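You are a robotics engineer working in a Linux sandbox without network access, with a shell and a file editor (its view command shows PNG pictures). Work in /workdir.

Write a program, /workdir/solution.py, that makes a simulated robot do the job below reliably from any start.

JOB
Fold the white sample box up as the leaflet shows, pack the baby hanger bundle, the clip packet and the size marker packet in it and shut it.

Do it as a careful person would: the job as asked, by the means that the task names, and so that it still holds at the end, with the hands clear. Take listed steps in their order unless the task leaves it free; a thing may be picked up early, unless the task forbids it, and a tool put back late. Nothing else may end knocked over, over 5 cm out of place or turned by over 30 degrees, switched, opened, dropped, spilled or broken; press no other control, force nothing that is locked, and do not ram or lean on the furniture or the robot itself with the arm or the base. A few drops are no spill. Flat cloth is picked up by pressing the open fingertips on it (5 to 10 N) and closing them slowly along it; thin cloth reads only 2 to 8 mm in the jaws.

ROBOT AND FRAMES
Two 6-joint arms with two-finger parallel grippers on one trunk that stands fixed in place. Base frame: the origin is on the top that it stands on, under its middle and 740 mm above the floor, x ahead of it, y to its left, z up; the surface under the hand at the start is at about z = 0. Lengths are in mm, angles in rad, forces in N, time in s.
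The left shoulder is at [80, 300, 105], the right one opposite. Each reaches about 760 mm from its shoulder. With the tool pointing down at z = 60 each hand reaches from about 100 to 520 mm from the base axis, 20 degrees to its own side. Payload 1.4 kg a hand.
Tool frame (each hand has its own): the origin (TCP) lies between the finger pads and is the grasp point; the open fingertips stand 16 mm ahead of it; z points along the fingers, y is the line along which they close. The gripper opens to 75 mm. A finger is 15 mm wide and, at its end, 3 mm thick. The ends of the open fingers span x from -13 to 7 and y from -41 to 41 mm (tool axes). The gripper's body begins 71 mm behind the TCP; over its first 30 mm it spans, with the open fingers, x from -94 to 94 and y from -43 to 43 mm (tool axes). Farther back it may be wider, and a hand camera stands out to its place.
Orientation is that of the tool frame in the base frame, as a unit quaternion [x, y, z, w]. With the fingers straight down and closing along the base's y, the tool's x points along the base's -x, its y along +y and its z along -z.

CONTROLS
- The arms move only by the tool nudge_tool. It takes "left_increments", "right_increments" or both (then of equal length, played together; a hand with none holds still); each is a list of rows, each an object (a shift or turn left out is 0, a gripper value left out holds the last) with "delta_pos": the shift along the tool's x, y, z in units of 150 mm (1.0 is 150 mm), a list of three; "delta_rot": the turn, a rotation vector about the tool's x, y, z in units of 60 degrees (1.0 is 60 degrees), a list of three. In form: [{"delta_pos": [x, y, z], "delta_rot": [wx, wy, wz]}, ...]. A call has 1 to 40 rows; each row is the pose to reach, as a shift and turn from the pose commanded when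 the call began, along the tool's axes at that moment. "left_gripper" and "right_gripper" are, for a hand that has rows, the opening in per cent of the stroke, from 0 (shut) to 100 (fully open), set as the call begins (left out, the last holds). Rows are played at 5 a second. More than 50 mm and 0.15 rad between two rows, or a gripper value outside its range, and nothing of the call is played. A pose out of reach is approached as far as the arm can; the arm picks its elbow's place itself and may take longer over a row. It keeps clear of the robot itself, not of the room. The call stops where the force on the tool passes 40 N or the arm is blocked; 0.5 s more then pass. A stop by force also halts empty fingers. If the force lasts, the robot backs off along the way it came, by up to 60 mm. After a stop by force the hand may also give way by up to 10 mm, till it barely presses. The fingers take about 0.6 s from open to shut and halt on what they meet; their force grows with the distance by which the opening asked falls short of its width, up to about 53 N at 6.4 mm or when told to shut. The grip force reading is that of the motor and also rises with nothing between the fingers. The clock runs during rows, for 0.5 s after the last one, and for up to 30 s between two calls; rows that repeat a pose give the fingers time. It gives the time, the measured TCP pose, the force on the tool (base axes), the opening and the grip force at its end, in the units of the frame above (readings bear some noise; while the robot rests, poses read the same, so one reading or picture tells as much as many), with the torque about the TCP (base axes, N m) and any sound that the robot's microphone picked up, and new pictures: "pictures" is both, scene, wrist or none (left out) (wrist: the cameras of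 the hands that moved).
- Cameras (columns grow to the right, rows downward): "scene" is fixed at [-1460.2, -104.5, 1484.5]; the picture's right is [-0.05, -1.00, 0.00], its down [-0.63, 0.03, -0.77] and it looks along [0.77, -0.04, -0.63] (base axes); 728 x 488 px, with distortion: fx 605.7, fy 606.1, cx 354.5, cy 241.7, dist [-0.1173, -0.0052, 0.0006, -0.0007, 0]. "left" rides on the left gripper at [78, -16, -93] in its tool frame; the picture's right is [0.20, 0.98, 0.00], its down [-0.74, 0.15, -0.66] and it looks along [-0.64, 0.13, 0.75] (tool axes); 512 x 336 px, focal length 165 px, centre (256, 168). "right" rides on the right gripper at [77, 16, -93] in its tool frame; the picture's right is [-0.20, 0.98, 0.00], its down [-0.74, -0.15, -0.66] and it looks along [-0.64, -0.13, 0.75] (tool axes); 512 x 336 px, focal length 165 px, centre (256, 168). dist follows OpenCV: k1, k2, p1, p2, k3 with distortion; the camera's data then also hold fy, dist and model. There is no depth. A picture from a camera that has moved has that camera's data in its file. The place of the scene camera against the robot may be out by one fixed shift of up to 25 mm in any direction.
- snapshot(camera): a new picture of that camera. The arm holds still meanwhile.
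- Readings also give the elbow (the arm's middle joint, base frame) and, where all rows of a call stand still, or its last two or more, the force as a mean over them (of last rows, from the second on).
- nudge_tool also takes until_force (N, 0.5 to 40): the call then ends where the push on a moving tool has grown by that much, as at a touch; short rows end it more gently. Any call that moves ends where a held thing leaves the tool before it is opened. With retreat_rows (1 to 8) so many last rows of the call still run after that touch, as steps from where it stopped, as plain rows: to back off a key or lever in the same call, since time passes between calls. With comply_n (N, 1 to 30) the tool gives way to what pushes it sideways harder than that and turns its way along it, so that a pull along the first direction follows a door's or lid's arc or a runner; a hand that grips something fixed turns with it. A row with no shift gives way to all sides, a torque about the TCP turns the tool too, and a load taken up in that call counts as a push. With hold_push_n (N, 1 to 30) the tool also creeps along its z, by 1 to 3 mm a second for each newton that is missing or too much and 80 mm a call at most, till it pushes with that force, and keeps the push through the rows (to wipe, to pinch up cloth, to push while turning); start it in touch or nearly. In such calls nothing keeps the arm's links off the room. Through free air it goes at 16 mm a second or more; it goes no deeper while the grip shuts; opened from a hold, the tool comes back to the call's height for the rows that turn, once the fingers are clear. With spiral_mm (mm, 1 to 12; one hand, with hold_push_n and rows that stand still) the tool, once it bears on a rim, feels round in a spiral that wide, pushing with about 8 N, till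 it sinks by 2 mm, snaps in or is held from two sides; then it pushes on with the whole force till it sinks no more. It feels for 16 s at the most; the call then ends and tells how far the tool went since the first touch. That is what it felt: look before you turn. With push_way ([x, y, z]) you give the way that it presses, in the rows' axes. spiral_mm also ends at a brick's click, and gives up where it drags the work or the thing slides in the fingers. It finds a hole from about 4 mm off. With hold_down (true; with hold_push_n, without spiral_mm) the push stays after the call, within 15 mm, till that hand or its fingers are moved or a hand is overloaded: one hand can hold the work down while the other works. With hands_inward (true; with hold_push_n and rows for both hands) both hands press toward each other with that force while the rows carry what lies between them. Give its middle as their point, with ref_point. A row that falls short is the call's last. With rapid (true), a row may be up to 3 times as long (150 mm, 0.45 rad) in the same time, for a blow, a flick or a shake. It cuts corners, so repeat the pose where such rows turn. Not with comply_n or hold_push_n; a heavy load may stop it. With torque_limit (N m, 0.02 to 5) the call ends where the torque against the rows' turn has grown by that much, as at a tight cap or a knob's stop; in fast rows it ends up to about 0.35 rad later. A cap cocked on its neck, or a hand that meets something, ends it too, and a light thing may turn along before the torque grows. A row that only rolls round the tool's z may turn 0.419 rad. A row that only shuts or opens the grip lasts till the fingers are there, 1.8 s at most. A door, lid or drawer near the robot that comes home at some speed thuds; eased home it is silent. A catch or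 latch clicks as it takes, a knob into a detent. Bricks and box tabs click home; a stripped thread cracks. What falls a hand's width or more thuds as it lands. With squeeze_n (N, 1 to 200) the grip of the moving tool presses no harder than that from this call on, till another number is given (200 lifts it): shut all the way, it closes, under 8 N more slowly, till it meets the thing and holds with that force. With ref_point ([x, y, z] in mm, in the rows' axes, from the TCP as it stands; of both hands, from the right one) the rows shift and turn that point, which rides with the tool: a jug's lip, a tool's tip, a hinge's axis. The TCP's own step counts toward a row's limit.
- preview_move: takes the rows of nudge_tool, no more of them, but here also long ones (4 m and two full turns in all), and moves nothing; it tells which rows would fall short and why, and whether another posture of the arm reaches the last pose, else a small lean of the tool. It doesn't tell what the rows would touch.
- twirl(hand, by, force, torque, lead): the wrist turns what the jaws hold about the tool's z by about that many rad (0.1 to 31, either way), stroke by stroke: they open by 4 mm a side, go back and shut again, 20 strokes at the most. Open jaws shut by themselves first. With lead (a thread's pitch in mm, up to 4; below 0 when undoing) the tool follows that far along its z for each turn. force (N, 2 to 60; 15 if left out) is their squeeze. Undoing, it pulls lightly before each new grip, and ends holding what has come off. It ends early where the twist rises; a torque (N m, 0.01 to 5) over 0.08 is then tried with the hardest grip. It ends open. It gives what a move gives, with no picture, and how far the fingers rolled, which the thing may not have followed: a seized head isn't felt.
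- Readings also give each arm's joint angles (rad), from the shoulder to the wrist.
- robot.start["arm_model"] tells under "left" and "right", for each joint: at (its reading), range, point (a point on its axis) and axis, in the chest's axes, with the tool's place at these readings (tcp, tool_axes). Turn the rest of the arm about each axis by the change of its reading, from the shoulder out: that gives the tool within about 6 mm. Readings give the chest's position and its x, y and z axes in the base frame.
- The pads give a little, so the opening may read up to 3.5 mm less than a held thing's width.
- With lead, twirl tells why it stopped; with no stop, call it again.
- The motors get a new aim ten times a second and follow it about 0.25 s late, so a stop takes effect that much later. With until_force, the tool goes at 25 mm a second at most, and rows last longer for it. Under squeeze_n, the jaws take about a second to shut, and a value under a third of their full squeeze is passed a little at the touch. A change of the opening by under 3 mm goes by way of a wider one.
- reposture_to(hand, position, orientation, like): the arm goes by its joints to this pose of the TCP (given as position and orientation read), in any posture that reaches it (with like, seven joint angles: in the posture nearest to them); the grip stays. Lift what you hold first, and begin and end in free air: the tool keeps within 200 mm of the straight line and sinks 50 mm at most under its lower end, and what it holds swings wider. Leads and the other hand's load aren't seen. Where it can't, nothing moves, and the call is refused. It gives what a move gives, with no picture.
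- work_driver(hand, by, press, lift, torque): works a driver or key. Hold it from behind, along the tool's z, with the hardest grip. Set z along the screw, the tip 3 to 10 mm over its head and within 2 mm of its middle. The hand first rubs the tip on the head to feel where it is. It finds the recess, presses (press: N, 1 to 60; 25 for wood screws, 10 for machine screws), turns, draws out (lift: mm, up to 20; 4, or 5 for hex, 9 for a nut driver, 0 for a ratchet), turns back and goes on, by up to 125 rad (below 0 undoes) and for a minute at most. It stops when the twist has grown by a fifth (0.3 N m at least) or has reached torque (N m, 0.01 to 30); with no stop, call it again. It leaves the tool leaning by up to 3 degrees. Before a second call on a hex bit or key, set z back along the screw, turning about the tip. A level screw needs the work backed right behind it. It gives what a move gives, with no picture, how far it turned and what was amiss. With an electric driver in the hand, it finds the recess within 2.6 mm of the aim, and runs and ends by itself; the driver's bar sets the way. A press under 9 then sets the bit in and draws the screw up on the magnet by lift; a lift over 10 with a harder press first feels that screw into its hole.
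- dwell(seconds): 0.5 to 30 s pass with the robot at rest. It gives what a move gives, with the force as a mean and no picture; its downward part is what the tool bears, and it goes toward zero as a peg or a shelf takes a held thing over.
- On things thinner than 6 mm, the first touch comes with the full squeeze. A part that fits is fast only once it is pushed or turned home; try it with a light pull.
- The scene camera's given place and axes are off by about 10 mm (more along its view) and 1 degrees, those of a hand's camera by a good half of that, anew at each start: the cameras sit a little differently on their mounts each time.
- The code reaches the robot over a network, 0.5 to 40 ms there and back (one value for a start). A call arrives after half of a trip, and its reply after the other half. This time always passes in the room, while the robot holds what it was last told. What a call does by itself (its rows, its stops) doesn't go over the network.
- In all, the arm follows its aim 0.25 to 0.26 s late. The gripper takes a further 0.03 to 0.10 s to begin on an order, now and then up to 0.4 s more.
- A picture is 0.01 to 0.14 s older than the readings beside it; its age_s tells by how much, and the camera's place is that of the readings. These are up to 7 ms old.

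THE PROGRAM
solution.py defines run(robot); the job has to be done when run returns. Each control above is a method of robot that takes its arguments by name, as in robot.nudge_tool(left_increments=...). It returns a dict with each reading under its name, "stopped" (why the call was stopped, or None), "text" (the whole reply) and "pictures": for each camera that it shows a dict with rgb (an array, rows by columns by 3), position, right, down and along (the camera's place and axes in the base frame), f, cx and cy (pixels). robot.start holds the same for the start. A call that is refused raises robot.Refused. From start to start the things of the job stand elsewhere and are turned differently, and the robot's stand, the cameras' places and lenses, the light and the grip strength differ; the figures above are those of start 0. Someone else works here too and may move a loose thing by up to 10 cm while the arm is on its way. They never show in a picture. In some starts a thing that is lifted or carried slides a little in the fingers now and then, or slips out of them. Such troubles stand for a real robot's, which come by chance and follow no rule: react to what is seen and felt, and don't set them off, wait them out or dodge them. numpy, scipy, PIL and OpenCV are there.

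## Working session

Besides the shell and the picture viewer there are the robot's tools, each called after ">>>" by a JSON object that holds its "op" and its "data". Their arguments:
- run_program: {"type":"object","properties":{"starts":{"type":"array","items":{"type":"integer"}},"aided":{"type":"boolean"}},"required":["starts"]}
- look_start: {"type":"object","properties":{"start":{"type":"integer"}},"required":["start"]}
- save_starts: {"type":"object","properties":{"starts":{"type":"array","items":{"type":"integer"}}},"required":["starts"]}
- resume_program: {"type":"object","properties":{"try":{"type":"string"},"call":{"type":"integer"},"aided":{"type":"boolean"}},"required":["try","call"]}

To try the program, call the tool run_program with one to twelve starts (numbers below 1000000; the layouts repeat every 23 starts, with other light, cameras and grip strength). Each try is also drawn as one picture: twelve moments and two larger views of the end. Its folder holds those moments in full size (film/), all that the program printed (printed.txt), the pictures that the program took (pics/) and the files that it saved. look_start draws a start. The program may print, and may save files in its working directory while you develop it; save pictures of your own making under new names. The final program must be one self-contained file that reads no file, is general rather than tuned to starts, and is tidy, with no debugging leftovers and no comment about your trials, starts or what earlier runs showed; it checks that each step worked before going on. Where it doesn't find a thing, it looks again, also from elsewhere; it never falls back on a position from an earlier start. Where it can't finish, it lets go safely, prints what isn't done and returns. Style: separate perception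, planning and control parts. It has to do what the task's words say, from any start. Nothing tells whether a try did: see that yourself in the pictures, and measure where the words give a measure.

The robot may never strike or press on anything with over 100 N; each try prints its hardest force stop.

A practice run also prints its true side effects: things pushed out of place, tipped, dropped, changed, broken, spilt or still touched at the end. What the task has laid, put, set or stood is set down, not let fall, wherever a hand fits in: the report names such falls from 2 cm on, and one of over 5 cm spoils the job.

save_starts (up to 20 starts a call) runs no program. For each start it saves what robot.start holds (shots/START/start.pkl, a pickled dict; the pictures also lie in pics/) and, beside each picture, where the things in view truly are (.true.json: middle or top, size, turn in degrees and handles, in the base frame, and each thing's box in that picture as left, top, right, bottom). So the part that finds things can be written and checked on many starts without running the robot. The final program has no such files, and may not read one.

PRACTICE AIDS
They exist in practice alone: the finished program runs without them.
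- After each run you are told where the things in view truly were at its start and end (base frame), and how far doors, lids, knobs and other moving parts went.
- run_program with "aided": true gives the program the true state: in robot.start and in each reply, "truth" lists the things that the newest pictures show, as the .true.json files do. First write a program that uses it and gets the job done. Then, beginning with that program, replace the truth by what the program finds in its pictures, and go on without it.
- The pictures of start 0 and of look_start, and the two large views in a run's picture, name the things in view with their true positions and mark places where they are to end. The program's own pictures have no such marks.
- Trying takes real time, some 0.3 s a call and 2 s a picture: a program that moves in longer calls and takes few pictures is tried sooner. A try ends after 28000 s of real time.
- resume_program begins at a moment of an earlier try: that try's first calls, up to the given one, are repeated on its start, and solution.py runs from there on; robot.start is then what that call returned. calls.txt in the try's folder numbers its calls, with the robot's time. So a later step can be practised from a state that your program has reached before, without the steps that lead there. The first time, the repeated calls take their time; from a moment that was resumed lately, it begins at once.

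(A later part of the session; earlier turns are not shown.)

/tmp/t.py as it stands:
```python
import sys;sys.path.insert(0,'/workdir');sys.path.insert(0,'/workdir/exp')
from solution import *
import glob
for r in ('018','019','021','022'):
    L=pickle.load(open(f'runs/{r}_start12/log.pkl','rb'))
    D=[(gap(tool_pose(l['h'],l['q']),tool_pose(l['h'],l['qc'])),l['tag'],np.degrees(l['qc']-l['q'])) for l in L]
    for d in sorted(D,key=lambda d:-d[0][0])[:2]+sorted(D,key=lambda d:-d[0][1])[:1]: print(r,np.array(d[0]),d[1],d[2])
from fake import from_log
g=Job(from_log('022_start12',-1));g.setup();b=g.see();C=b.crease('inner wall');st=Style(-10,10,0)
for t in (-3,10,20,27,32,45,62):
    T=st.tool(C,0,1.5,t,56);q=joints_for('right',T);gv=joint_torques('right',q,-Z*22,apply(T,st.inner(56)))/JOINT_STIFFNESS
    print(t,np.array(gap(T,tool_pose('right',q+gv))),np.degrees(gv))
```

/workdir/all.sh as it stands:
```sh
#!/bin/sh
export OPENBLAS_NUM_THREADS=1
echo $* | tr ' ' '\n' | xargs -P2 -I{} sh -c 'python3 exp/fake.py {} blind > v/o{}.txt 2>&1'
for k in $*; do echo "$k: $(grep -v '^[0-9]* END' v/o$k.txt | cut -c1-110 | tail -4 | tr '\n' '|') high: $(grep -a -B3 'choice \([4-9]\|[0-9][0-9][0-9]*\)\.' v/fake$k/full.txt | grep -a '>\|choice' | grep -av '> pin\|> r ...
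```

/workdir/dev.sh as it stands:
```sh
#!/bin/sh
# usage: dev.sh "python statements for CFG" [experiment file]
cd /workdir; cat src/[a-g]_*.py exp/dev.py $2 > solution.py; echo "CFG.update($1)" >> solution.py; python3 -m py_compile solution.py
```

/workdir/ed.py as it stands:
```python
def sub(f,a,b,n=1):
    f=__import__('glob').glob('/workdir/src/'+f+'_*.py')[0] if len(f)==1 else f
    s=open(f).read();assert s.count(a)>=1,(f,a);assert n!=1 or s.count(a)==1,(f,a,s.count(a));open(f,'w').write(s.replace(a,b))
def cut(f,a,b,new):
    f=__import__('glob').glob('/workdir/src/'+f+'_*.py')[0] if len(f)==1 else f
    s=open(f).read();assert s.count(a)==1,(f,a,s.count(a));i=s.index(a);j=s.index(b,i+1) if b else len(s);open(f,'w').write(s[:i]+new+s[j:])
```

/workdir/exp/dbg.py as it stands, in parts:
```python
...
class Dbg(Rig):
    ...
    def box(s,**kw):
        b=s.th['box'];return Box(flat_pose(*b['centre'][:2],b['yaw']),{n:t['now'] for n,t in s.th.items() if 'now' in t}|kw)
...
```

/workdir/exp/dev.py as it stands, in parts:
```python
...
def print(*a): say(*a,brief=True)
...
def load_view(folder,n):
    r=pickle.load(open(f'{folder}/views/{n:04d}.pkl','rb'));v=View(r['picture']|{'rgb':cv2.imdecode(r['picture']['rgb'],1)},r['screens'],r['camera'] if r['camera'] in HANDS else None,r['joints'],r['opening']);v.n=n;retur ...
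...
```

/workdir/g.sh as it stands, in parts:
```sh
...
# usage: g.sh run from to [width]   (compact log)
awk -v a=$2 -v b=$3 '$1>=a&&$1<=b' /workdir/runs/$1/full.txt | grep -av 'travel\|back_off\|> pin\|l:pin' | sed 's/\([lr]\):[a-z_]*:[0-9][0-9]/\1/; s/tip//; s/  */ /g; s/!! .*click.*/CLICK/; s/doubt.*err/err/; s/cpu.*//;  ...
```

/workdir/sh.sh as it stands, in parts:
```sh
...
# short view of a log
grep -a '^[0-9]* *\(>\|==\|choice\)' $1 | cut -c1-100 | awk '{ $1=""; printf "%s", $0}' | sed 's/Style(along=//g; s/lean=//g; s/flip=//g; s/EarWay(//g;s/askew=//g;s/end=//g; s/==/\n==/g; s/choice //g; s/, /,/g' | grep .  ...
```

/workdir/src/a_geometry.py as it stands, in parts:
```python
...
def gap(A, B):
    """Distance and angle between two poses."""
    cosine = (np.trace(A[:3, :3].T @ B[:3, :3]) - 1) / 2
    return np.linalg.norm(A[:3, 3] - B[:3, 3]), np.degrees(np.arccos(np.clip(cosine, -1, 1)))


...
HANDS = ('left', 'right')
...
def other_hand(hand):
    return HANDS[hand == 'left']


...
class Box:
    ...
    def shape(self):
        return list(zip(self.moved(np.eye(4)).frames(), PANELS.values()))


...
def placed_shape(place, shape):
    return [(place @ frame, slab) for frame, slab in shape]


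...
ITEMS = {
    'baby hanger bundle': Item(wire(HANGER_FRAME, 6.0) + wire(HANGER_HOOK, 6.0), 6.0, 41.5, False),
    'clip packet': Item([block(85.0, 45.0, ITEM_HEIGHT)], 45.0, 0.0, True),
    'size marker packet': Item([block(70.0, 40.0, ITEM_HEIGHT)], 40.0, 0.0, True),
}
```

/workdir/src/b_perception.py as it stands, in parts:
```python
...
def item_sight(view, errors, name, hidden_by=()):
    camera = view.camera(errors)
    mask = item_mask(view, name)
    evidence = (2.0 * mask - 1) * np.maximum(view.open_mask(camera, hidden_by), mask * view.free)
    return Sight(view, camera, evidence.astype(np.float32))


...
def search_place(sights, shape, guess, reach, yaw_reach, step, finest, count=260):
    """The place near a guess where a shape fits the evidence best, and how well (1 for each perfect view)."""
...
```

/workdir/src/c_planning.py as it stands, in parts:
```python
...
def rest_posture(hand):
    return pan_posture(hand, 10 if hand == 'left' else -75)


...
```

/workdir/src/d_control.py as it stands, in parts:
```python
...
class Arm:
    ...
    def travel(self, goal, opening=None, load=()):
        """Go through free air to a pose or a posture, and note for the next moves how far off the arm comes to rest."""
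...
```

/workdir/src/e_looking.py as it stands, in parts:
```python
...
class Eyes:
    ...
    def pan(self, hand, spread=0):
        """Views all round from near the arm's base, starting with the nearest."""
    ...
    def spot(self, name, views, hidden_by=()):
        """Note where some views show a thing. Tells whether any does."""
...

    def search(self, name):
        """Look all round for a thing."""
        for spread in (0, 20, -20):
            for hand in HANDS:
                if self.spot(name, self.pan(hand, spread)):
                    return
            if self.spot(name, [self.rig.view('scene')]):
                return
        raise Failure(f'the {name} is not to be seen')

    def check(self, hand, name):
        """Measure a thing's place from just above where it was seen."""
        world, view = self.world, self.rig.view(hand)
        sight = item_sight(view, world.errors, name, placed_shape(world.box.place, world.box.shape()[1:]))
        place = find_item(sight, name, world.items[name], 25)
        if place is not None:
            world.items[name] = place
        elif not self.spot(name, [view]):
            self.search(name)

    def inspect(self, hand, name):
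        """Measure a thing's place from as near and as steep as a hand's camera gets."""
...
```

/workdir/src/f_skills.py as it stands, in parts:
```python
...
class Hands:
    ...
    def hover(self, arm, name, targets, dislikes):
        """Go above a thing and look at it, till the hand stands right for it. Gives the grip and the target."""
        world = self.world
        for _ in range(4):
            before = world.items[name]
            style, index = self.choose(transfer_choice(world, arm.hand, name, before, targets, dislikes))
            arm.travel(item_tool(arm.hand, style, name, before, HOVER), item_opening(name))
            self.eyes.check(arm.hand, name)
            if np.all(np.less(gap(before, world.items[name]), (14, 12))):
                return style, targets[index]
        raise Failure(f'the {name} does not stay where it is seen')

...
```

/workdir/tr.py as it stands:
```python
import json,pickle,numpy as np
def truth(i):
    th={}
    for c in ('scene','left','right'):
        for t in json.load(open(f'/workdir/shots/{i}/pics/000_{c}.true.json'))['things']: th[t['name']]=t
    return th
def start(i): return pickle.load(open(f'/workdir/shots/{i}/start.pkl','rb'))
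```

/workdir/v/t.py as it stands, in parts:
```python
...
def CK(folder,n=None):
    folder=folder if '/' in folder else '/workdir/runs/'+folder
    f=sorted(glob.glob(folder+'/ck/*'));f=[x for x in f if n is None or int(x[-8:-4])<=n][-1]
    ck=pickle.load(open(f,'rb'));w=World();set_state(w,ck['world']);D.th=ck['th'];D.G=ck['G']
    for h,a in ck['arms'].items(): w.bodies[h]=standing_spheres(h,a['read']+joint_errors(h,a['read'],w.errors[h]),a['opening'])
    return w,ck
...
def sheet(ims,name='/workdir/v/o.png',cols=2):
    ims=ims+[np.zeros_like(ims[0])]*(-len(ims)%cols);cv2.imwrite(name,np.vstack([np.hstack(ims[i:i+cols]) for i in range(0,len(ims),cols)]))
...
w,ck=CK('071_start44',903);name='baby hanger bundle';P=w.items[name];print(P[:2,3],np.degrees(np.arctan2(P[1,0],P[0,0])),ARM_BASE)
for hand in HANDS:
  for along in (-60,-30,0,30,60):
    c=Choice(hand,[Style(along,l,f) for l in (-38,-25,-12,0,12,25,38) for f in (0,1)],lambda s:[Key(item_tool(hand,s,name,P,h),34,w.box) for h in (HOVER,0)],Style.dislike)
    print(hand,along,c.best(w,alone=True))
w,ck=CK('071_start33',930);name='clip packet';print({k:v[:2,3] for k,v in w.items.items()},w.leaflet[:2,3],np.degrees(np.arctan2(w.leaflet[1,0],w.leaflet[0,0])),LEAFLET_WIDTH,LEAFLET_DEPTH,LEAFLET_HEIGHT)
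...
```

View /workdir/runs/071_start41/film.png

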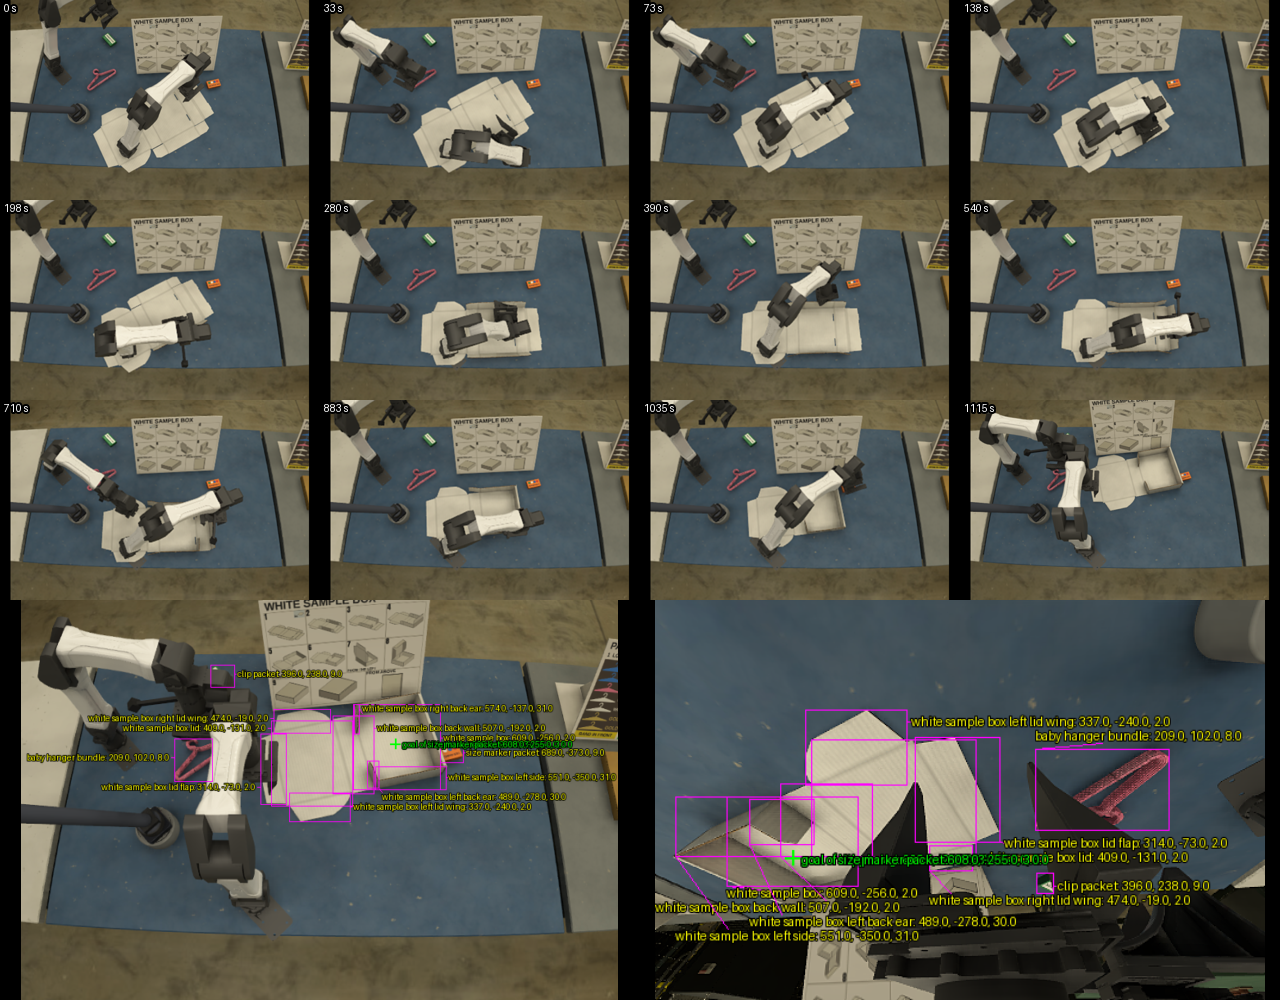

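```bash
cd /workdir && awk '$1>=579&&$1<=617' runs/071_start41/full.txt | sed 's/\([lr]\):\([a-z_]*\):[0-9]*/\1:\2/; s/tip//; s/  */ /g; s/Style(along=/S(/; s/lean=//; s/flip=//; s/; the commanded.*//' | cut -c1-135 | head -32; sed -n '/^def find_path/,/^def free_path/p;/^def pan_posture/,/^def aimed/p' src/c_planning.py; sed -n '/^def item_sight/,$p' src/b_perception.py
```

```text
579 l:lift_off [87 311 10] e[-3 -4 7]2d F[0 0 1] g0.1 
580 l:lift_off [90 314 35] e[0 -2 -3]1d F[0 0 -3] g0.1 
581 l:travel [506 467 127] e[0 -3 2]1d F[-1 -1 -3] g74.5 
581 == 8 fold the wings t998
581 > rest left
581 > drag right size marker packet
582 r:travel [85 -176 77] e[-1 -1 5]1d F[-3 9 -3] g74.8 
584 check size marker packet (702 157 -29) err(-1.2 2.6 2.0)
584 choice 4.4 ((array([ 661.4, -386.4, 8. ]), array([-29.9, 2. , 0. ])), 32, 60)
585 r:travel [124 -237 52] e[1 4 -1]1d F[-3 4 1] g0.1 
586 r:drag [121 -241 8] e[-2 0 0]1d F[-1 2 5] g0.1 
587 r:drag [110 -226 6] e[3 -11 -2]2d F[5 -7 8] g0.1 
588 r:drag [104 -216 40] e[-3 -1 -23]2d F[0 0 -2] g0.1 
589 r:travel [97 -209 67] e[-2 -1 -3]1d F[-2 10 -1] g74.7 
591 check size marker packet (672 136 -32) err(-0.7 3.1 1.9)
591 > rest left
591 > transfer right size marker packet 
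591 choice 8.0 (S(0, -25, 0), 10)
592 r:travel [100 -160 63] e[2 2 -17]2d F[4 -5 1] g67.6 
594 spot size marker packet False err(-0.7 3.1 1.9)
595 l:travel [508 466 131] e[2 -4 6]1d F[2 -4 2] g74.5 
598 l:travel [349 390 128] e[-1 -1 3]1d F[1 -3 2] g74.5 
601 l:travel [176 433 126] e[-3 2 3]1d F[-1 -2 2] g74.5 
603 spot size marker packet False 
604 r:travel [78 256 121] e[-6 0 -5]1d F[4 -1 1] g74.7 
607 r:travel [-1 108 121] e[-3 5 -6]1d F[-1 1 -1] g74.7 
610 r:travel [-161 43 121] e[0 6 -5]1d F[1 3 -3] g74.7 
613 r:travel [-322 94 121] e[5 3 -4]0d F[3 3 -3] g74.7 
615 spot size marker packet False 
617 spot size marker packet True (678 134 -35) err(-5.7 6.0 -1.2)
617 check size marker packet (678 134 -35) err(-5.7 6.0 -1.2)
def find_path(room, start, goal, wanted):
    """Postures from start to goal between which room(postures) stays large: a roadmap that is checked lazily."""
    ends = np.array([start, goal])
    at_ends = room(ends) - 2

    def free(q):
        away = np.linalg.norm((q[:, None] - ends) * JOINT_LEVERS, axis=-1)
        return room(q) >= np.minimum((at_ends + 0.1 * away).min(1), wanted)

    def leg_free(a, b):
        return free(np.linspace(a, b, int(np.linalg.norm((b - a) * JOINT_LEVERS) / 12) + 3)).all()

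    if leg_free(start, goal):
        return [start, goal]
    random = np.random.default_rng(0)
    for count in (250, 800, 2000):
        shares = random.choice([0, 0, 0.2, 0.4, 0.6, 0.8, 1, 1], (count, 1))
        nodes = start * (1 - shares) + goal * shares
        drawn_in = DRAWN_IN[random.choice(len(DRAWN_IN), count)]
        nodes[:, 1:5] += random.choice([0, 0.3, 0.6, 1], (count, 1)) * (drawn_in - nodes[:, 1:5])
        nodes += random.choice([10, 25, 50, 90], (count, 1)) / JOINT_LEVERS * random.normal(size=(count, 6))
        nodes = np.clip(nodes, JOINT_LOW + 0.08, JOINT_HIGH - 0.08)
        nodes = np.vstack([ends, nodes[free(nodes)]])
        tree = KDTree(nodes * JOINT_LEVERS)
        lengths, near = (each[:, 1:] for each in tree.query(tree.data, min(25, len(nodes))))
        graph = csr_matrix(((lengths * (1 + lengths / 400)).ravel(), near.ravel(), near.shape[1] * np.arange(len(nodes) + 1)))
        graph.resize(len(nodes), len(nodes))
        graph, good = graph.maximum(graph.T), set()
        for _ in range(60):
            before, route = dijkstra(graph, indices=1, return_predecessors=True)[1], [0]
            while before[route[-1]] >= 0:
                route.append(before[route[-1]])
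            if route[-1] != 1:
                break
            for a, b in set(zip(route, route[1:])) - good:
                if leg_free(nodes[a], nodes[b]):
                    good.add((a, b))
                else:
                    graph[a, b] = graph[b, a] = np.inf
            if good.issuperset(zip(route, route[1:])):
                path = [start]
                while len(route) > 1:
                    far = next(k for k in range(len(route) - 1, 0, -1) if k == 1 or leg_free(path[-1], nodes[route[k]]))
                    route = route[far:]
                    path.append(nodes[route[0]])
                return path
    return None


def free_path(world, hand, start, goal, opening, load=()):
def pan_posture(hand, bearing):
    """A posture close to the arm's base from which its camera looks out over the table."""
    return joints_for(hand, flat_pose(*ARM_BASE[hand][:2], bearing) @ shift(250, 0, 140) @ DOWN)


def rest_posture(hand):
    return pan_posture(hand, 10 if hand == 'left' else -75)


def aimed_postures(view, focus, distances, freedom, seed):
def item_sight(view, errors, name, hidden_by=()):
    camera = view.camera(errors)
    mask = item_mask(view, name)
    evidence = (2.0 * mask - 1) * np.maximum(view.open_mask(camera, hidden_by), mask * view.free)
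    return Sight(view, camera, evidence.astype(np.float32))


def rim_points(shape, margin, count):
    """Random points near the edges of a shape's slabs."""
    random = np.random.default_rng(0)
    lengths = [np.linalg.norm(slab.sides, axis=1) for _, slab in shape]
    total, points = sum(each.sum() for each in lengths), []
    for (frame, slab), each in zip(shape, lengths):
        side = random.choice(len(each), int(count * each.sum() / total) + 1, p=each / each.sum())
        along, out, up = random.uniform((0, -margin, slab.low[2]), (1, margin, slab.high[2]), (len(side), 3)).T
        points.append(apply(frame, slab.outline[side] + along[:, None] * slab.sides[side]
                            + out[:, None] * slab.outward[side] + up[:, None] * Z))
    points = np.vstack(points)
    return points[points[:, 2] > -1]


def silhouette_weights(shape, points, eye):
    """Positive for the points that the shape covers as seen from an eye, negative for the others."""
    rays = unit(points - eye)
    covered = np.any([np.isfinite(slab.depth(frame, eye, rays)) for frame, slab in shape], 0)
    return np.where(covered, 0.5 / max(covered.sum(), 1), -0.5 / max((~covered).sum(), 1))


def search_place(sights, shape, guess, reach, yaw_reach, step, finest, count=260):
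    """The place near a guess where a shape fits the evidence best, and how well (1 for each perfect view)."""
    radius = np.linalg.norm(outline_points(shape)[:, :2], axis=1).max()
    centre, middle_yaw = guess[:3, 3], yaw_of(guess)
    while True:
        points, yaw_step = rim_points(shape, max(2.5 * step, 5.0), count), np.degrees(1.3 * step / radius)
        offsets = step * np.arange(-np.ceil(reach / step), np.ceil(reach / step) + 1)
        grid = centre + np.array([(x, y, 0) for x in offsets for y in offsets if np.hypot(x, y) <= reach + step])
        best = (-np.inf,)
        for yaw in middle_yaw + np.linspace(-yaw_reach, yaw_reach, 2 * int(np.ceil(yaw_reach / yaw_step)) + 1):
            place = flat_pose(*centre[:2], yaw)
            spread = (grid - centre)[:, None] + apply(place, points)
            scores = sum(sight.at(spread) @ silhouette_weights(shape, points, apply(inverse(place), sight.camera[:3, 3]))
                         for sight in sights)
            best = max(best, (scores.max(), yaw, *grid[scores.argmax()]))
        score, middle_yaw, centre = best[0], best[1], np.array(best[2:])
        if step <= finest:
            return flat_pose(*centre[:2], middle_yaw), score
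        reach, yaw_reach, step, count = 1.6 * step, 1.6 * yaw_step, max(step / 2.5, finest), max(count, 700)


def item_spots(sight, name):
    """Where a view shows patches of a thing's colour and about its size: (pixel count, place) of each."""
    mask = cv2.morphologyEx((sight.evidence > 0).astype(np.uint8), cv2.MORPH_CLOSE, np.ones((3, 3), np.uint8))
    count, labels = cv2.connectedComponents(mask)
    size = np.ptp(outline_points(ITEMS[name].shape)[:, 0])
    table = np.abs(sight.view.tints()[..., :2]).max(-1) < 0.2
    eye, spots = sight.camera[:3, 3], []
    for label in np.flatnonzero(np.bincount(labels.ravel(), minlength=count)[1:] >= 12) + 1:
        patch = (labels == label).astype(np.uint8)
        rays = sight.view.rays(sight.camera, np.argwhere(patch)[:, ::-1])
        if rays[:, 2].max() > -0.12:
            continue
        points = eye + rays * ((ITEM_HEIGHT / 2 - eye[2]) / rays[:, 2:])
        middle, extent = cv2.minAreaRect(points[:, :2].astype(np.float32))[:2]
        ring = cv2.dilate(patch, np.ones((11, 11), np.uint8)) > cv2.dilate(patch, np.ones((3, 3), np.uint8))
        near = min(np.linalg.norm(ARM_BASE[hand][:2] - middle) for hand in HANDS) < 850
        if near and 0.35 * size < max(extent) < 1.5 * size + 45 and table[ring].mean() > 0.25:
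            spots.append((len(points), flat_pose(*middle, 0.0)))
    return spots


def find_item(sight, name, guess, reach):
    """The place of a thing in one view, or None."""
    place, score = search_place([sight], ITEMS[name].shape, guess, reach, 90 if ITEMS[name].solid else 180,
                                7.0, 1.0, count=160)
    return place if score > 0.4 else None


def table_share(sights, points):
    """For rows of points: the share of each row that some view shows as bare table."""
    return (np.min([sight.at(points) for sight in sights], 0) < -0.5).mean(-1)


# ======================================================================================
# Perception: the edges of the box
# ======================================================================================

def make_edge_marks(spacing=5.0):
    """Points along the panels' edges: panel, point, outward normal, and whether the card is cut there."""
    marks, flat = [], Box(np.eye(4)).shape()
    for index, (name, panel) in enumerate(PANELS.items()):
        for start, side, normal in zip(panel.outline, panel.sides, panel.outward):
            count = int(np.linalg.norm(side) / spacing)
            points = start + np.arange(1, count)[:, None] / max(count, 1) * side
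            creased = np.any([slab.holds(frame, apply(flat[index][0], points + 0.6 * normal)) for frame, slab in flat], 0)
            tabs = (name == 'inner wall') & (np.abs(np.abs(points[:, 0]) - 62.5) < 22) & (normal[1] > 0.9)
            marks += [(index, *point, *normal, not crease) for point, crease in zip(points[~tabs], creased[~tabs])]
    marks = np.array(marks)
    return marks[:, 0].astype(int), marks[:, 1:4], marks[:, 4:7], marks[:, 7] > 0


MARK_PANEL, MARK_POINT, MARK_NORMAL, MARK_CUT = make_edge_marks()
PANEL_PLANES = np.array([np.resize(np.c_[panel.normals, panel.limits], (8, 4)) for panel in PANELS.values()])
# A camera's pose is known no better than this, in degrees and mm, however well its hand's errors are.
POSE_SPREAD = np.array([0.12] * 3 + [0.7] * 3)
EDGE_WEIGHT = 1.0


def panel_depths(frames, eye, rays, panels=slice(None)):
    """How far each ray goes till it meets each panel."""
    frames, planes = frames[panels], PANEL_PLANES[panels]
    normals = planes[..., :3] @ np.swapaxes(frames[:, :3, :3], 1, 2)
    gaps = (planes[..., 3] - (normals * (eye - frames[:, None, :3, 3])).sum(-1)).astype(np.float32)
    slopes = normals.astype(np.float32) @ rays.T.astype(np.float32) + 1e-12
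    reach = gaps[..., None] / slopes
    enter = np.where(slopes < 0, reach, 0).max(1)
    return np.where(enter < np.where(slopes < 0, np.inf, reach).min(1), enter, np.inf).T


class Edges:
    """The edges of the box that a view should show: outlines against the table, and dark cut rims on card."""

    def __init__(self, view, camera, frames, leaflet, crease='floor'):
        marks = np.flatnonzero(TURNS_WITH[crease][MARK_PANEL])
        middles = np.einsum('nij,nj->ni', frames[MARK_PANEL[marks], :3, :3], MARK_POINT[marks]) + frames[MARK_PANEL[marks], :3, 3]
        pixels, depth = view.project(camera, middles)
        usable = view.usable(pixels, depth)
        marks, middles, pixels = marks[usable], middles[usable], pixels[usable]
        panel, axes, eye = MARK_PANEL[marks], frames[MARK_PANEL[marks], :3, :3], camera[:3, 3]
        outward, face = np.einsum('nij,nj->ni', axes, MARK_NORMAL[marks]), axes[:, :, 2]
        tangent = view.project(camera, middles + np.cross(outward, face))[0] - pixels
        normal = unit(tangent[:, ::-1] * (1, -1) + 1e-9)

        def across(step):
            return ((view.project(camera, middles + step)[0] - pixels) * normal).sum(1)

        normal *= np.where(across(outward) < 0, -1, 1)[:, None]
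        half = across(face * CARD / 2)
        rim = np.abs(half)[:, None]
        rays = view.rays(camera, pixels)
        distance = np.linalg.norm(middles - eye, axis=1)
        front = panel_depths(frames, eye, rays)
        front[np.arange(len(marks)), panel] = np.inf
        behind = panel_depths(frames, eye, view.rays(camera, pixels + (rim + 3) * normal)).min(1)
        clear = (front.min(1) > distance - 4) & ~view.screened(camera, rays)
        outline = np.isinf(behind) & (across(20 * outward) + 2 * rim[:, 0] > 3)
        if leaflet is not None:
            outline &= np.all([np.isinf(slab.depth(leaflet @ frame, eye, rays)) for frame, slab in LEAFLET], 0)
        cut = (np.isfinite(behind) & (behind > distance + 4) & MARK_CUT[marks] & (rim[:, 0] > 0.5)
               & ((outward * rays).sum(1) < -0.3))
        keep = clear & (outline | cut)
        self.view, self.panel, self.outline = view, panel[keep], outline[keep]
        self.pixels = (pixels + (rim * normal) * outline[:, None])[keep]
        self.normals, self.rim = normal[keep], rim[keep]
        self.slopes = view.slopes(camera, middles[keep], self.normals)
        # Points that crowd together in the picture tell no more than one.
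        self.weights = np.minimum(np.linalg.norm(tangent, axis=1) * 2, 1)[keep] * np.where(self.outline, 1.0, 0.6)

    def profiles(self, reach):
        """Steps across each edge, how much the picture looks like the edge there, and where it is sharpest."""
        steps = np.arange(-reach, reach + 0.01, 0.25 if reach < 5 else 0.5)

        def along(image, offset):
            return sample(image, self.pixels[:, None] + (steps + offset)[..., None] * self.normals[:, None])

        card, blue = self.view.off_table, self.view.blue
        inner, outer = along(card, -1.5), along(card, 1.5)
        contrast = (inner - outer) / (np.abs(inner) + np.abs(outer) + 14)
        slope = along(card, -0.75) - along(card, 0.75)
        dark = along(blue, -self.rim / 2) + along(blue, self.rim / 2)
        flank = 2 * np.minimum(along(blue, -self.rim - 2), along(blue, self.rim + 2))
        ridge = 2.5 * (flank - dark) / (flank + 20)
        outline = self.outline[:, None]
        return steps, np.where(outline, contrast, ridge), np.where(outline, slope, ridge)

    def match(self, reach):
        """Find each edge within a reach (pixels) of where it should be."""
        self.likeness, self.misses = np.zeros((2, len(self.panel)))
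        if len(self.panel):
            steps, likeness, sharpness = self.profiles(reach + 1)
            best = (likeness * (1 - 0.3 * (steps / (reach + 1)) ** 2)).argmax(1)
            weights = np.where(np.abs(steps - steps[best][:, None]) <= 1.5, np.maximum(sharpness, 0), 0)
            weights = np.maximum(weights - 0.6 * weights.max(1, keepdims=True), 0) + 1e-9
            self.misses, self.likeness = weights @ steps / weights.sum(1), likeness.max(1)
        self.found = (self.likeness > 0.27) & (np.abs(self.misses) < reach + 0.5)
        return self


FINGER_ENDS = np.array([(4.75, 39.3, 15.4), (4.75, -39.3, 15.4)])


def hand_prior(views):
    """What is known of a hand's errors from where its open fingers end in its pictures: values and information."""
    view, errors, information = views[0], USUAL_ERRORS.copy(), np.diag(ERROR_SPREAD ** -2.0)
    brightest = np.max([each.rgb.mean(-1, dtype=np.float32) for each in views], 0)
    steps, ends, pixels = np.arange(-26, 26, 0.25), [], []
    for end, guess in zip(FINGER_ENDS, view.project(view.mount, FINGER_ENDS)[0]):
        grid = guess + np.stack(np.meshgrid(steps, steps), -1)
        patch = sample(brightest, grid)
        finger, ground = np.percentile(patch, (2, 60))
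        dark = patch < (finger + ground) / 2
        if ground > 2 * finger:
            labels = cv2.connectedComponents(dark.astype(np.uint8))[1]
            points = grid[labels == np.bincount(labels[dark]).argmax()]
            top = points[points[:, 1] < points[:, 1].min() + 3]
            if np.ptp(top[:, 0]) < 9:
                ends, pixels = ends + [end, end], pixels + list(top.mean(0))
    for _ in range(3 if ends else 0):
        camera, axes = view.mount @ small_motion(errors[6:12]), np.tile(np.eye(2), (len(ends) // 2, 1))
        slopes = np.pad(-view.slopes(camera, np.array(ends), axes) @ frame_screws(camera).T, ((0, 0), (6, 6)))
        misses = pixels - (view.project(camera, np.array(ends))[0] * axes).sum(1)
        information = np.diag(ERROR_SPREAD ** -2.0) + 4 * slopes.T @ slopes
        errors += np.linalg.solve(information, 4 * slopes.T @ misses - (errors - USUAL_ERRORS) / ERROR_SPREAD ** 2)
    return errors, information


class Unknowns:
    """What a fit may change: the box's place, some creases and, given some views of a hand, that hand's errors."""

    def __init__(self, box, errors, creases=(), place_spread=30.0, hand_views=(), usual_place=None):
        self.box, self.errors, self.creases = box, errors, list(creases)
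        self.names = ['x', 'y', 'yaw'] + self.creases
        usual = np.eye(4) if usual_place is None else inverse(box.place) @ usual_place
        self.start = np.r_[np.zeros(3), [box.angles[name] for name in creases]]
        self.centre = np.r_[usual[:2, 3], yaw_of(usual), self.start[3:]]
        spreads = [CREASE_SPREAD.get(name, 12.0) for name in creases]
        self.prior = np.diag(np.r_[place_spread * np.array([1, 1, 0.35]), spreads] ** -2.0)
        self.hand = hand_views[0].hand if hand_views else None
        if self.hand:
            values, information = hand_prior(hand_views)
            self.start, self.centre = np.r_[self.start, errors[self.hand]], np.r_[self.centre, values]
            self.prior = block_diag(self.prior, information)

    def state(self, x):
        first = len(self.names)
        return (Box(self.box.place @ flat_pose(*x[:3]), self.box.angles | dict(zip(self.creases, x[3:first]))),
                self.errors | ({self.hand: x[first:]} if self.hand else {}))

    def linearise(self, x, views, leaflet, nudges):
        """For each view: its edges, and how they move across the picture with the unknowns and with the camera."""
        box, errors = self.state(x)
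        frames = box.frames()
        hinges = frames[[list(PANELS).index(name) for name in self.creases]]
        motions = np.vstack([frame_screws(box.place)[[3, 4, 2]], screws(hinges[:, :3, 0], hinges[:, :3, 3])])
        moving = np.array([TURNS_WITH[name] for name in ['floor'] * 3 + self.creases]).T
        for view, nudge in zip(views, nudges):
            camera = view.camera(errors) @ small_motion(nudge)
            edges = Edges(view, camera, frames, leaflet)
            slopes = edges.slopes @ motions.T * moving[edges.panel]
            if self.hand:
                slopes = np.c_[slopes, -edges.slopes @ view.error_screws(camera).T]
            yield edges, slopes, -edges.slopes @ frame_screws(camera).T

    def gain(self, view, leaflet):
        """The information about the unknowns that a view should give."""
        edges, slopes, own = next(self.linearise(self.start, [view], leaflet, np.zeros((1, 6))))
        weights = EDGE_WEIGHT * edges.weights[:, None]
        shared = own.T @ (slopes * weights)
        return slopes.T @ (slopes * weights) - shared.T @ np.linalg.solve(
            own.T @ (own * weights) + np.diag(POSE_SPREAD ** -2.0), shared)


CREASE_SPREAD = {'wall top': 2.0, 'lid': 5.0}


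class Fit:
    """The unknowns fitted to the edges in some views, with the doubt in each and how well the pictures agree."""

    def __init__(self, unknowns, views, leaflet, reaches):
        size = len(unknowns.start)
        x, centre = (np.pad(each, (0, 6 * len(views))) for each in (unknowns.start, unknowns.centre))
        prior = block_diag(unknowns.prior, np.diag(np.tile(POSE_SPREAD, len(views)) ** -2.0))
        for reach in reaches:
            seen, slopes, own = zip(*unknowns.linearise(x[:size], views, leaflet, x[size:].reshape(-1, 6)))
            misses = np.concatenate([edges.match(reach).misses for edges in seen])
            counted = np.concatenate([edges.found * edges.weights for edges in seen])
            slopes, step = np.c_[np.vstack(slopes), block_diag(*own)], np.zeros(len(x))
            for width in np.geomspace(reach / 1.5, max(reach / 5, 0.6), 6):
                weights = EDGE_WEIGHT * counted / (1 + ((slopes @ step - misses) / width) ** 2) ** 2 / max(1.0, width)
                information = slopes.T @ (slopes * weights[:, None]) + prior
                step = np.linalg.solve(information, slopes.T @ (misses * weights) - prior @ (x - centre))
            x = x + step
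        covariance = np.linalg.inv(information)[:size, :size]
        self.creases, (self.box, self.errors) = unknowns.creases, unknowns.state(x[:size])
        self.information, self.doubt = np.linalg.inv(covariance), dict(zip(unknowns.names, np.sqrt(np.diag(covariance))))
        self.panel = np.concatenate([edges.panel for edges in seen])
        self.weights = np.concatenate([edges.weights for edges in seen])
        self.agrees = (counted > 0) & (np.abs(slopes @ step - misses) < 1.4)

    def agreement(self, crease='floor'):
        """The share of the expected edge points, of all panels that turn with a crease, that the pictures show."""
        weights = self.weights * TURNS_WITH[crease][self.panel]
        return weights @ self.agrees / (weights.sum() + 3)

    def missed(self, crease):
        """How many of those points they do not show."""
        return (self.weights * TURNS_WITH[crease][self.panel]) @ ~self.agrees


SLOT_POINTS = np.array([(side * x, -85.3, CARD) for side in (-1, 1) for x in range(44, 82, 4)])


def crease_scores(sight, boxes, leaflet, name):
    """How well a view fits each of some boxes that differ in one crease: by the edges of the panels that turn with it,
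    unless these are the edges of something else, and by what they cover."""
    view, camera, own = sight.view, sight.camera, TURNS_WITH[name]
    table = np.array([box.frames() for box in boxes])
    rest = np.where(own[:, None, None], shift(z=-1e5), table[0])
    others = Edges(view, camera, rest, leaflet)
    slots = view.project(camera, apply(boxes[0].place, SLOT_POINTS))[0]
    lines = np.vstack([others.pixels, slots])
    normals = np.vstack([others.normals, unit(np.gradient(slots, axis=0)[:, ::-1] * (1, -1) + 1e-9)])
    pixels = np.argwhere(np.abs(sight.evidence[::4, ::4]) > 0.3)[:, ::-1] * 4
    rays = view.rays(camera, pixels)
    centre = table[0, list(PANELS).index(name), :3, 3] - camera[:3, 3]
    radius = max(np.linalg.norm(apply(frame, panel.outline) - camera[:3, 3] - centre, axis=1).max()
                 for frame, panel in zip(table[0, own], np.array(list(PANELS.values()))[own]))
    near = np.flatnonzero(centre @ centre - np.maximum(rays @ centre, 0) ** 2 < radius ** 2)
    near = near[np.isinf(panel_depths(rest, camera[:3, 3], rays[near]).min(1))]
    evidence, scores = sight.evidence[pixels[near, 1], pixels[near, 0]], []
    for frames in table:
        edges = Edges(view, camera, frames, leaflet, name).match(3.0)
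        offsets = (edges.pixels + edges.misses[:, None] * edges.normals)[:, None] - lines
        taken = ((np.abs((offsets * normals).sum(-1)) < 2.5) & (np.linalg.norm(offsets, axis=-1) < 7)
                 & (np.abs(edges.normals @ normals.T) > 0.9)).any(1)
        marks = np.where(edges.found, ~taken * (0.8 - (edges.misses / 5) ** 2), -0.4)
        covered = np.isfinite(panel_depths(frames, camera[:3, 3], rays[near], own).min(1))
        scores.append(edges.weights @ marks + 0.08 * evidence @ covered)
    return np.array(scores)


def scan_crease(sights, box, leaflet, name, expected, span):
    """The angle, within a span of the expected one, at which a crease fits the pictures best. With no span the
    crease was not meant to move, and another angle has to fit much better."""
    span, reluctance = (span, 2.0) if span else (45, 16.0)
    angles = expected + 3.0 * np.arange(-(span // 3), span // 3 + 1)
    angles = angles[np.abs(angles - 45) < 75]
    boxes = [box.folded({name: angle}) for angle in angles]
    scores = sum(crease_scores(sight, boxes, leaflet, name) for sight in sights)
    return angles[np.argmax(scores - reluctance * ((angles - expected) / span) ** 2)]


def loose_creases(box):
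    """The creases that may have moved: those that are folded or border on a raised side, and are not locked."""
    locked = SIDES + FRONT + FRONT_EARS if box.locked else ()
    return [name for name in CREASES if name not in locked
            and (abs(box.angles[name]) > 3 or name in FRONT_EARS + BACK_EARS and box.angles[PANELS[name].parent] > 45)]


def read_box(sights, errors, box, leaflet, spans):
    """Fit the box's place and its creases; spans tells for some creases how far off they may be."""
    views, loose = [sight.view for sight in sights], loose_creases(box)
    fit, spans = Fit(Unknowns(box, errors, spans), views, leaflet, (14, 8, 4)), dict(spans)
    scanned = list(spans)
    for reaches in ((8, 4, 3, 2), (5, 3, 2)):
        rough = fit.box
        for name in filter(scanned.__contains__, CREASES):
            rough = rough.folded({name: scan_crease(sights, rough, leaflet, name, box.angles[name], spans.setdefault(name, 0))})
        creases = [name for name in CREASES if name in loose or name in spans]
        fit = Fit(Unknowns(rough, errors, creases, usual_place=box.place), views, leaflet, reaches)
        moved = gap(fit.box.place, rough.place)[0] > 3
        scanned = [name for name in CREASES if name in spans and moved
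                   or name in creases + ['front wall'] * (not box.locked) and fit.missed(name) > 4 and fit.agreement(name) < 0.4]
        if not scanned or fit.agreement() < 0.25:
            break
    return fit


def find_blank(views, errors, guess):
    """Search widely for the flat box, in all turns, and fit it with the errors of the hand that saw it. Its sides and
    ears look the same after a half turn, so that is always tried too."""
    def fitted(place):
        return Fit(Unknowns(Box(place), errors, hand_views=views), views, None, (20, 14, 9, 5))

    sights, shape, fits = [card_sight(view, errors) for view in views], Box(np.eye(4)).shape(), []
    found = [search_place(sights, shape, guess @ turn(Z, yaw), 280, 12, 30, 12) for yaw in range(0, 360, 30)]
    for place, _ in sorted(found, key=lambda each: -each[1]):
        near = max((fitted(place @ shift(y=along)) for along in (-60, 0, 60)), key=Fit.agreement)
        fits += [near, fitted(near.box.place @ turn(Z, 180))]
        best = max(fits, key=Fit.agreement)
        if best.agreement() > 0.82:
            break
    return Fit(Unknowns(best.box, best.errors, hand_views=views), views, None, (12, 8, 5, 3))


def find_leaflet(views, errors, box, guess, reach):
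    """The leaflet's outline changes with the place it is seen from, so a wide search is made in parts."""
    sights = [card_sight(view, errors, placed_shape(box.place, box.shape())) for view in views if view.hand]
    parts = [guess @ shift(x=along) for along in np.arange(-reach, reach + 1, 70)]
    return max((search_place(sights, LEAFLET, part, 60, 20, 16, 3) for part in parts), key=lambda found: found[1])[0]
```

```bash
cd /workdir; python3 - <<'E'
from ed import *
sub('e','''            for hand in HANDS:
                if self.spot(name, self.pan(hand, spread)):
                    return
''','''            for hand in hands:
                self.arms[other_hand(hand)].travel(rest_posture(other_hand(hand)))
                if self.spot(name, self.pan(hand, spread)):
                    return
''')
sub('e','def search(self, name):','def search(self, name, hands=HANDS):')
sub('e','''        """Measure a thing's place from just above where it was seen."""''','''        """Measure a thing's place from just above where it was seen. Tells whether the hand could stay there for that."""''')
sub('e','''            self.search(name)

    def inspect''','''            self.search(name, (hand, other_hand(hand)))
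            return False
        return True

    def inspect''')
sub('f','''            self.eyes.check(arm.hand, name)
            if np.all(np.less(gap(before, world.items[name]), (14, 12))):
                return style, targets[index]
''','''            seen = self.eyes.check(arm.hand, name)
            if np.all(np.less(gap(before, world.items[name]), (14, 12))):
                if seen:
                    return style, targets[index]
                self.shunned += [self.chosen] * 3
''')
E
./dev.sh "last=12"; grep -n "check" exp/dev.py | cut -c1-200; cat v/h.py - > v/t.py <<'E'
w,ck=CK('071_start41',593);name='size marker packet'
ims=[]
for n in (591,594):
    v=load_view('/workdir/runs/071_start41',n);ims.append(v.rgb[...,::-1].copy())
    s=item_sight(v,w.errors,name,placed_shape(w.box.place,w.box.shape()[1:]));print(search_place([s],ITEMS[name].shape,w.items[name],25,90,7.,1.,count=160)[1])
sheet(ims)
E
OPENBLAS_NUM_THREADS=1 python3 v/t.py
```

```text
80:@patch(Eyes,'check')
82:    D.log.append(dict(kind='check',views=[D.n+2],name=name,world=state(s.world),th=D.th));old(s,hand,name);say('   check',name,UV(s.world.items[name]),item_error(s.world,name))
107:        checkpoint(old.__name__);say(' >',old.__name__,*[x if isinstance(x,(str,int,float)) else UV(x) if getattr(x,'shape',0)==(4,4) else getattr(x,'hand','') for x in a]);return old(s,*a,**k)
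108:def checkpoint(tag):
132:                checkpoint('step');say('==',D.step,what,'t%.0f'%D.clock)
138:        checkpoint('end');job.withdraw() if D.step>12 else 0;say('END',{AB(n):round(t['now']) for n,t in D.th.items() if 'now' in t} if D.step>12 else '',brief=True)
0.81080160130026
0.35559965636955093
```

View /workdir/v/o.png

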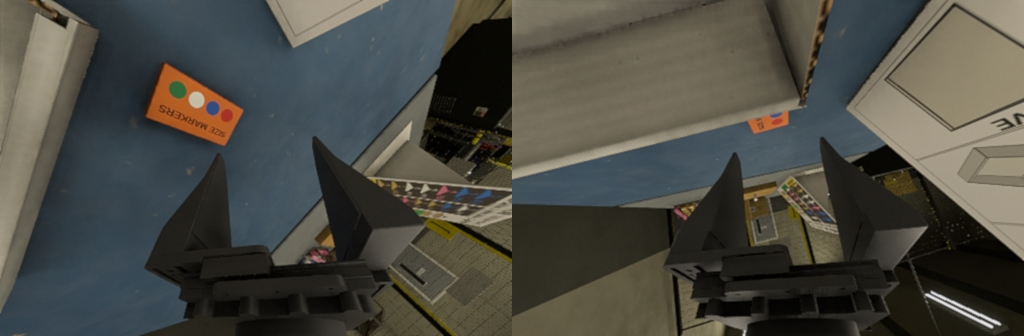

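```bash
cd /workdir && sed -i "82s/old(s,hand,name);/r=old(s,hand,name);/; 82s/\$/;return r/" exp/dev.py && python3 - <<'E'
from ed import *
sub('b','''def table_share(''','''def still_there(sight, name, place):
    """Whether what a view shows of a half hidden thing fits the place where it was."""
    return search_place([sight], ITEMS[name].shape, place, 4, 4, 2.0, 2.0)[1] > 0.2


def table_share(''')
sub('e','''        elif not self.spot(name, [view]):''','''        elif not self.spot(name, [view]) and not still_there(sight, name, world.items[name]):''')
E
./dev.sh "last=12"; ./all.sh 7 10 21 18 2>&1 | cut -c1-700
```

```text
7: 278 trying again, as the size marker packet does not stay where it is seen|284 trying again, as the size marker packet does not stay where it is seen|286 FAIL step 8 Failure('6 tries did not do it') [('fold_wings', 2918), ('make_room', 2860), ('until', 2801)]|286 sim 574 real 89 cpu 89 mem 132| high: 
10: 280 trying again, as the size marker packet does not stay where it is seen|286 trying again, as the size marker packet does not stay where it is seen|288 FAIL step 8 Failure('6 tries did not do it') [('fold_wings', 2918), ('make_room', 2860), ('until', 2801)]|288 sim 511 real 67 cpu 65 mem 102| high: transfer right size:4.0; transfer right size:4.0; transfer right size:4.1; transfer right size:4.3; transfer right size:4.4; transfer right size:4.8; transfer right size:5.0; transfer right size:5.1; 
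21: 32 trying again, as the size marker packet does not stay where it is seen|38 trying again, as the size marker packet does not stay where it is seen|40 FAIL step 1 Failure('6 tries did not do it') [('make_room', 2860), ('until', 2801)]|40 sim 53 real 40 cpu 39 mem 104| high: 
18: 274 trying again, as the size marker packet does not stay where it is seen|280 trying again, as the size marker packet does not stay where it is seen|282 FAIL step 8 Failure('6 tries did not do it') [('fold_wings', 2918), ('make_room', 2860), ('until', 2801)]|282 sim 508 real 48 cpu 48 mem 102| high: transfer right size:4.1; transfer right size:4.1; transfer right size:4.3; transfer right size:4.3; 
```

```bash
cd /workdir && grep -n "check" exp/fake.py | cut -c1-200; sed -i 's/Eyes.check=lambda \(.[^:]*\): *None/Eyes.check=lambda \1: True/' exp/fake.py; grep -n "check" exp/fake.py | cut -c1-200
```

```text
66:    Eyes.survey=survey;Eyes.spot=lambda *a:True;Eyes.look=Eyes.glance=Eyes.check=Eyes.inspect=lambda *a,**k:None
66:    Eyes.survey=survey;Eyes.spot=lambda *a:True;Eyes.look=Eyes.glance=Eyes.check=Eyes.inspect=lambda *a,**k:None
```

```bash
cd /workdir && sed -i '66s/lambda \*a,\*\*k:None/lambda *a,**k:True/' exp/fake.py; ./all.sh 7 10 21 18 2>&1 | cut -c1-600
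```

```text
7: 516 sim 957 real 71 cpu 69 mem 132| high: 
10: 512 sim 948 real 63 cpu 62 mem 120| high: 
21: 418 LIMIT left [17.9 -4.4] ['drag']|517 sim 953 real 70 cpu 67 mem 131| high: 
18: 506 sim 929 real 65 cpu 62 mem 132| high: 
```

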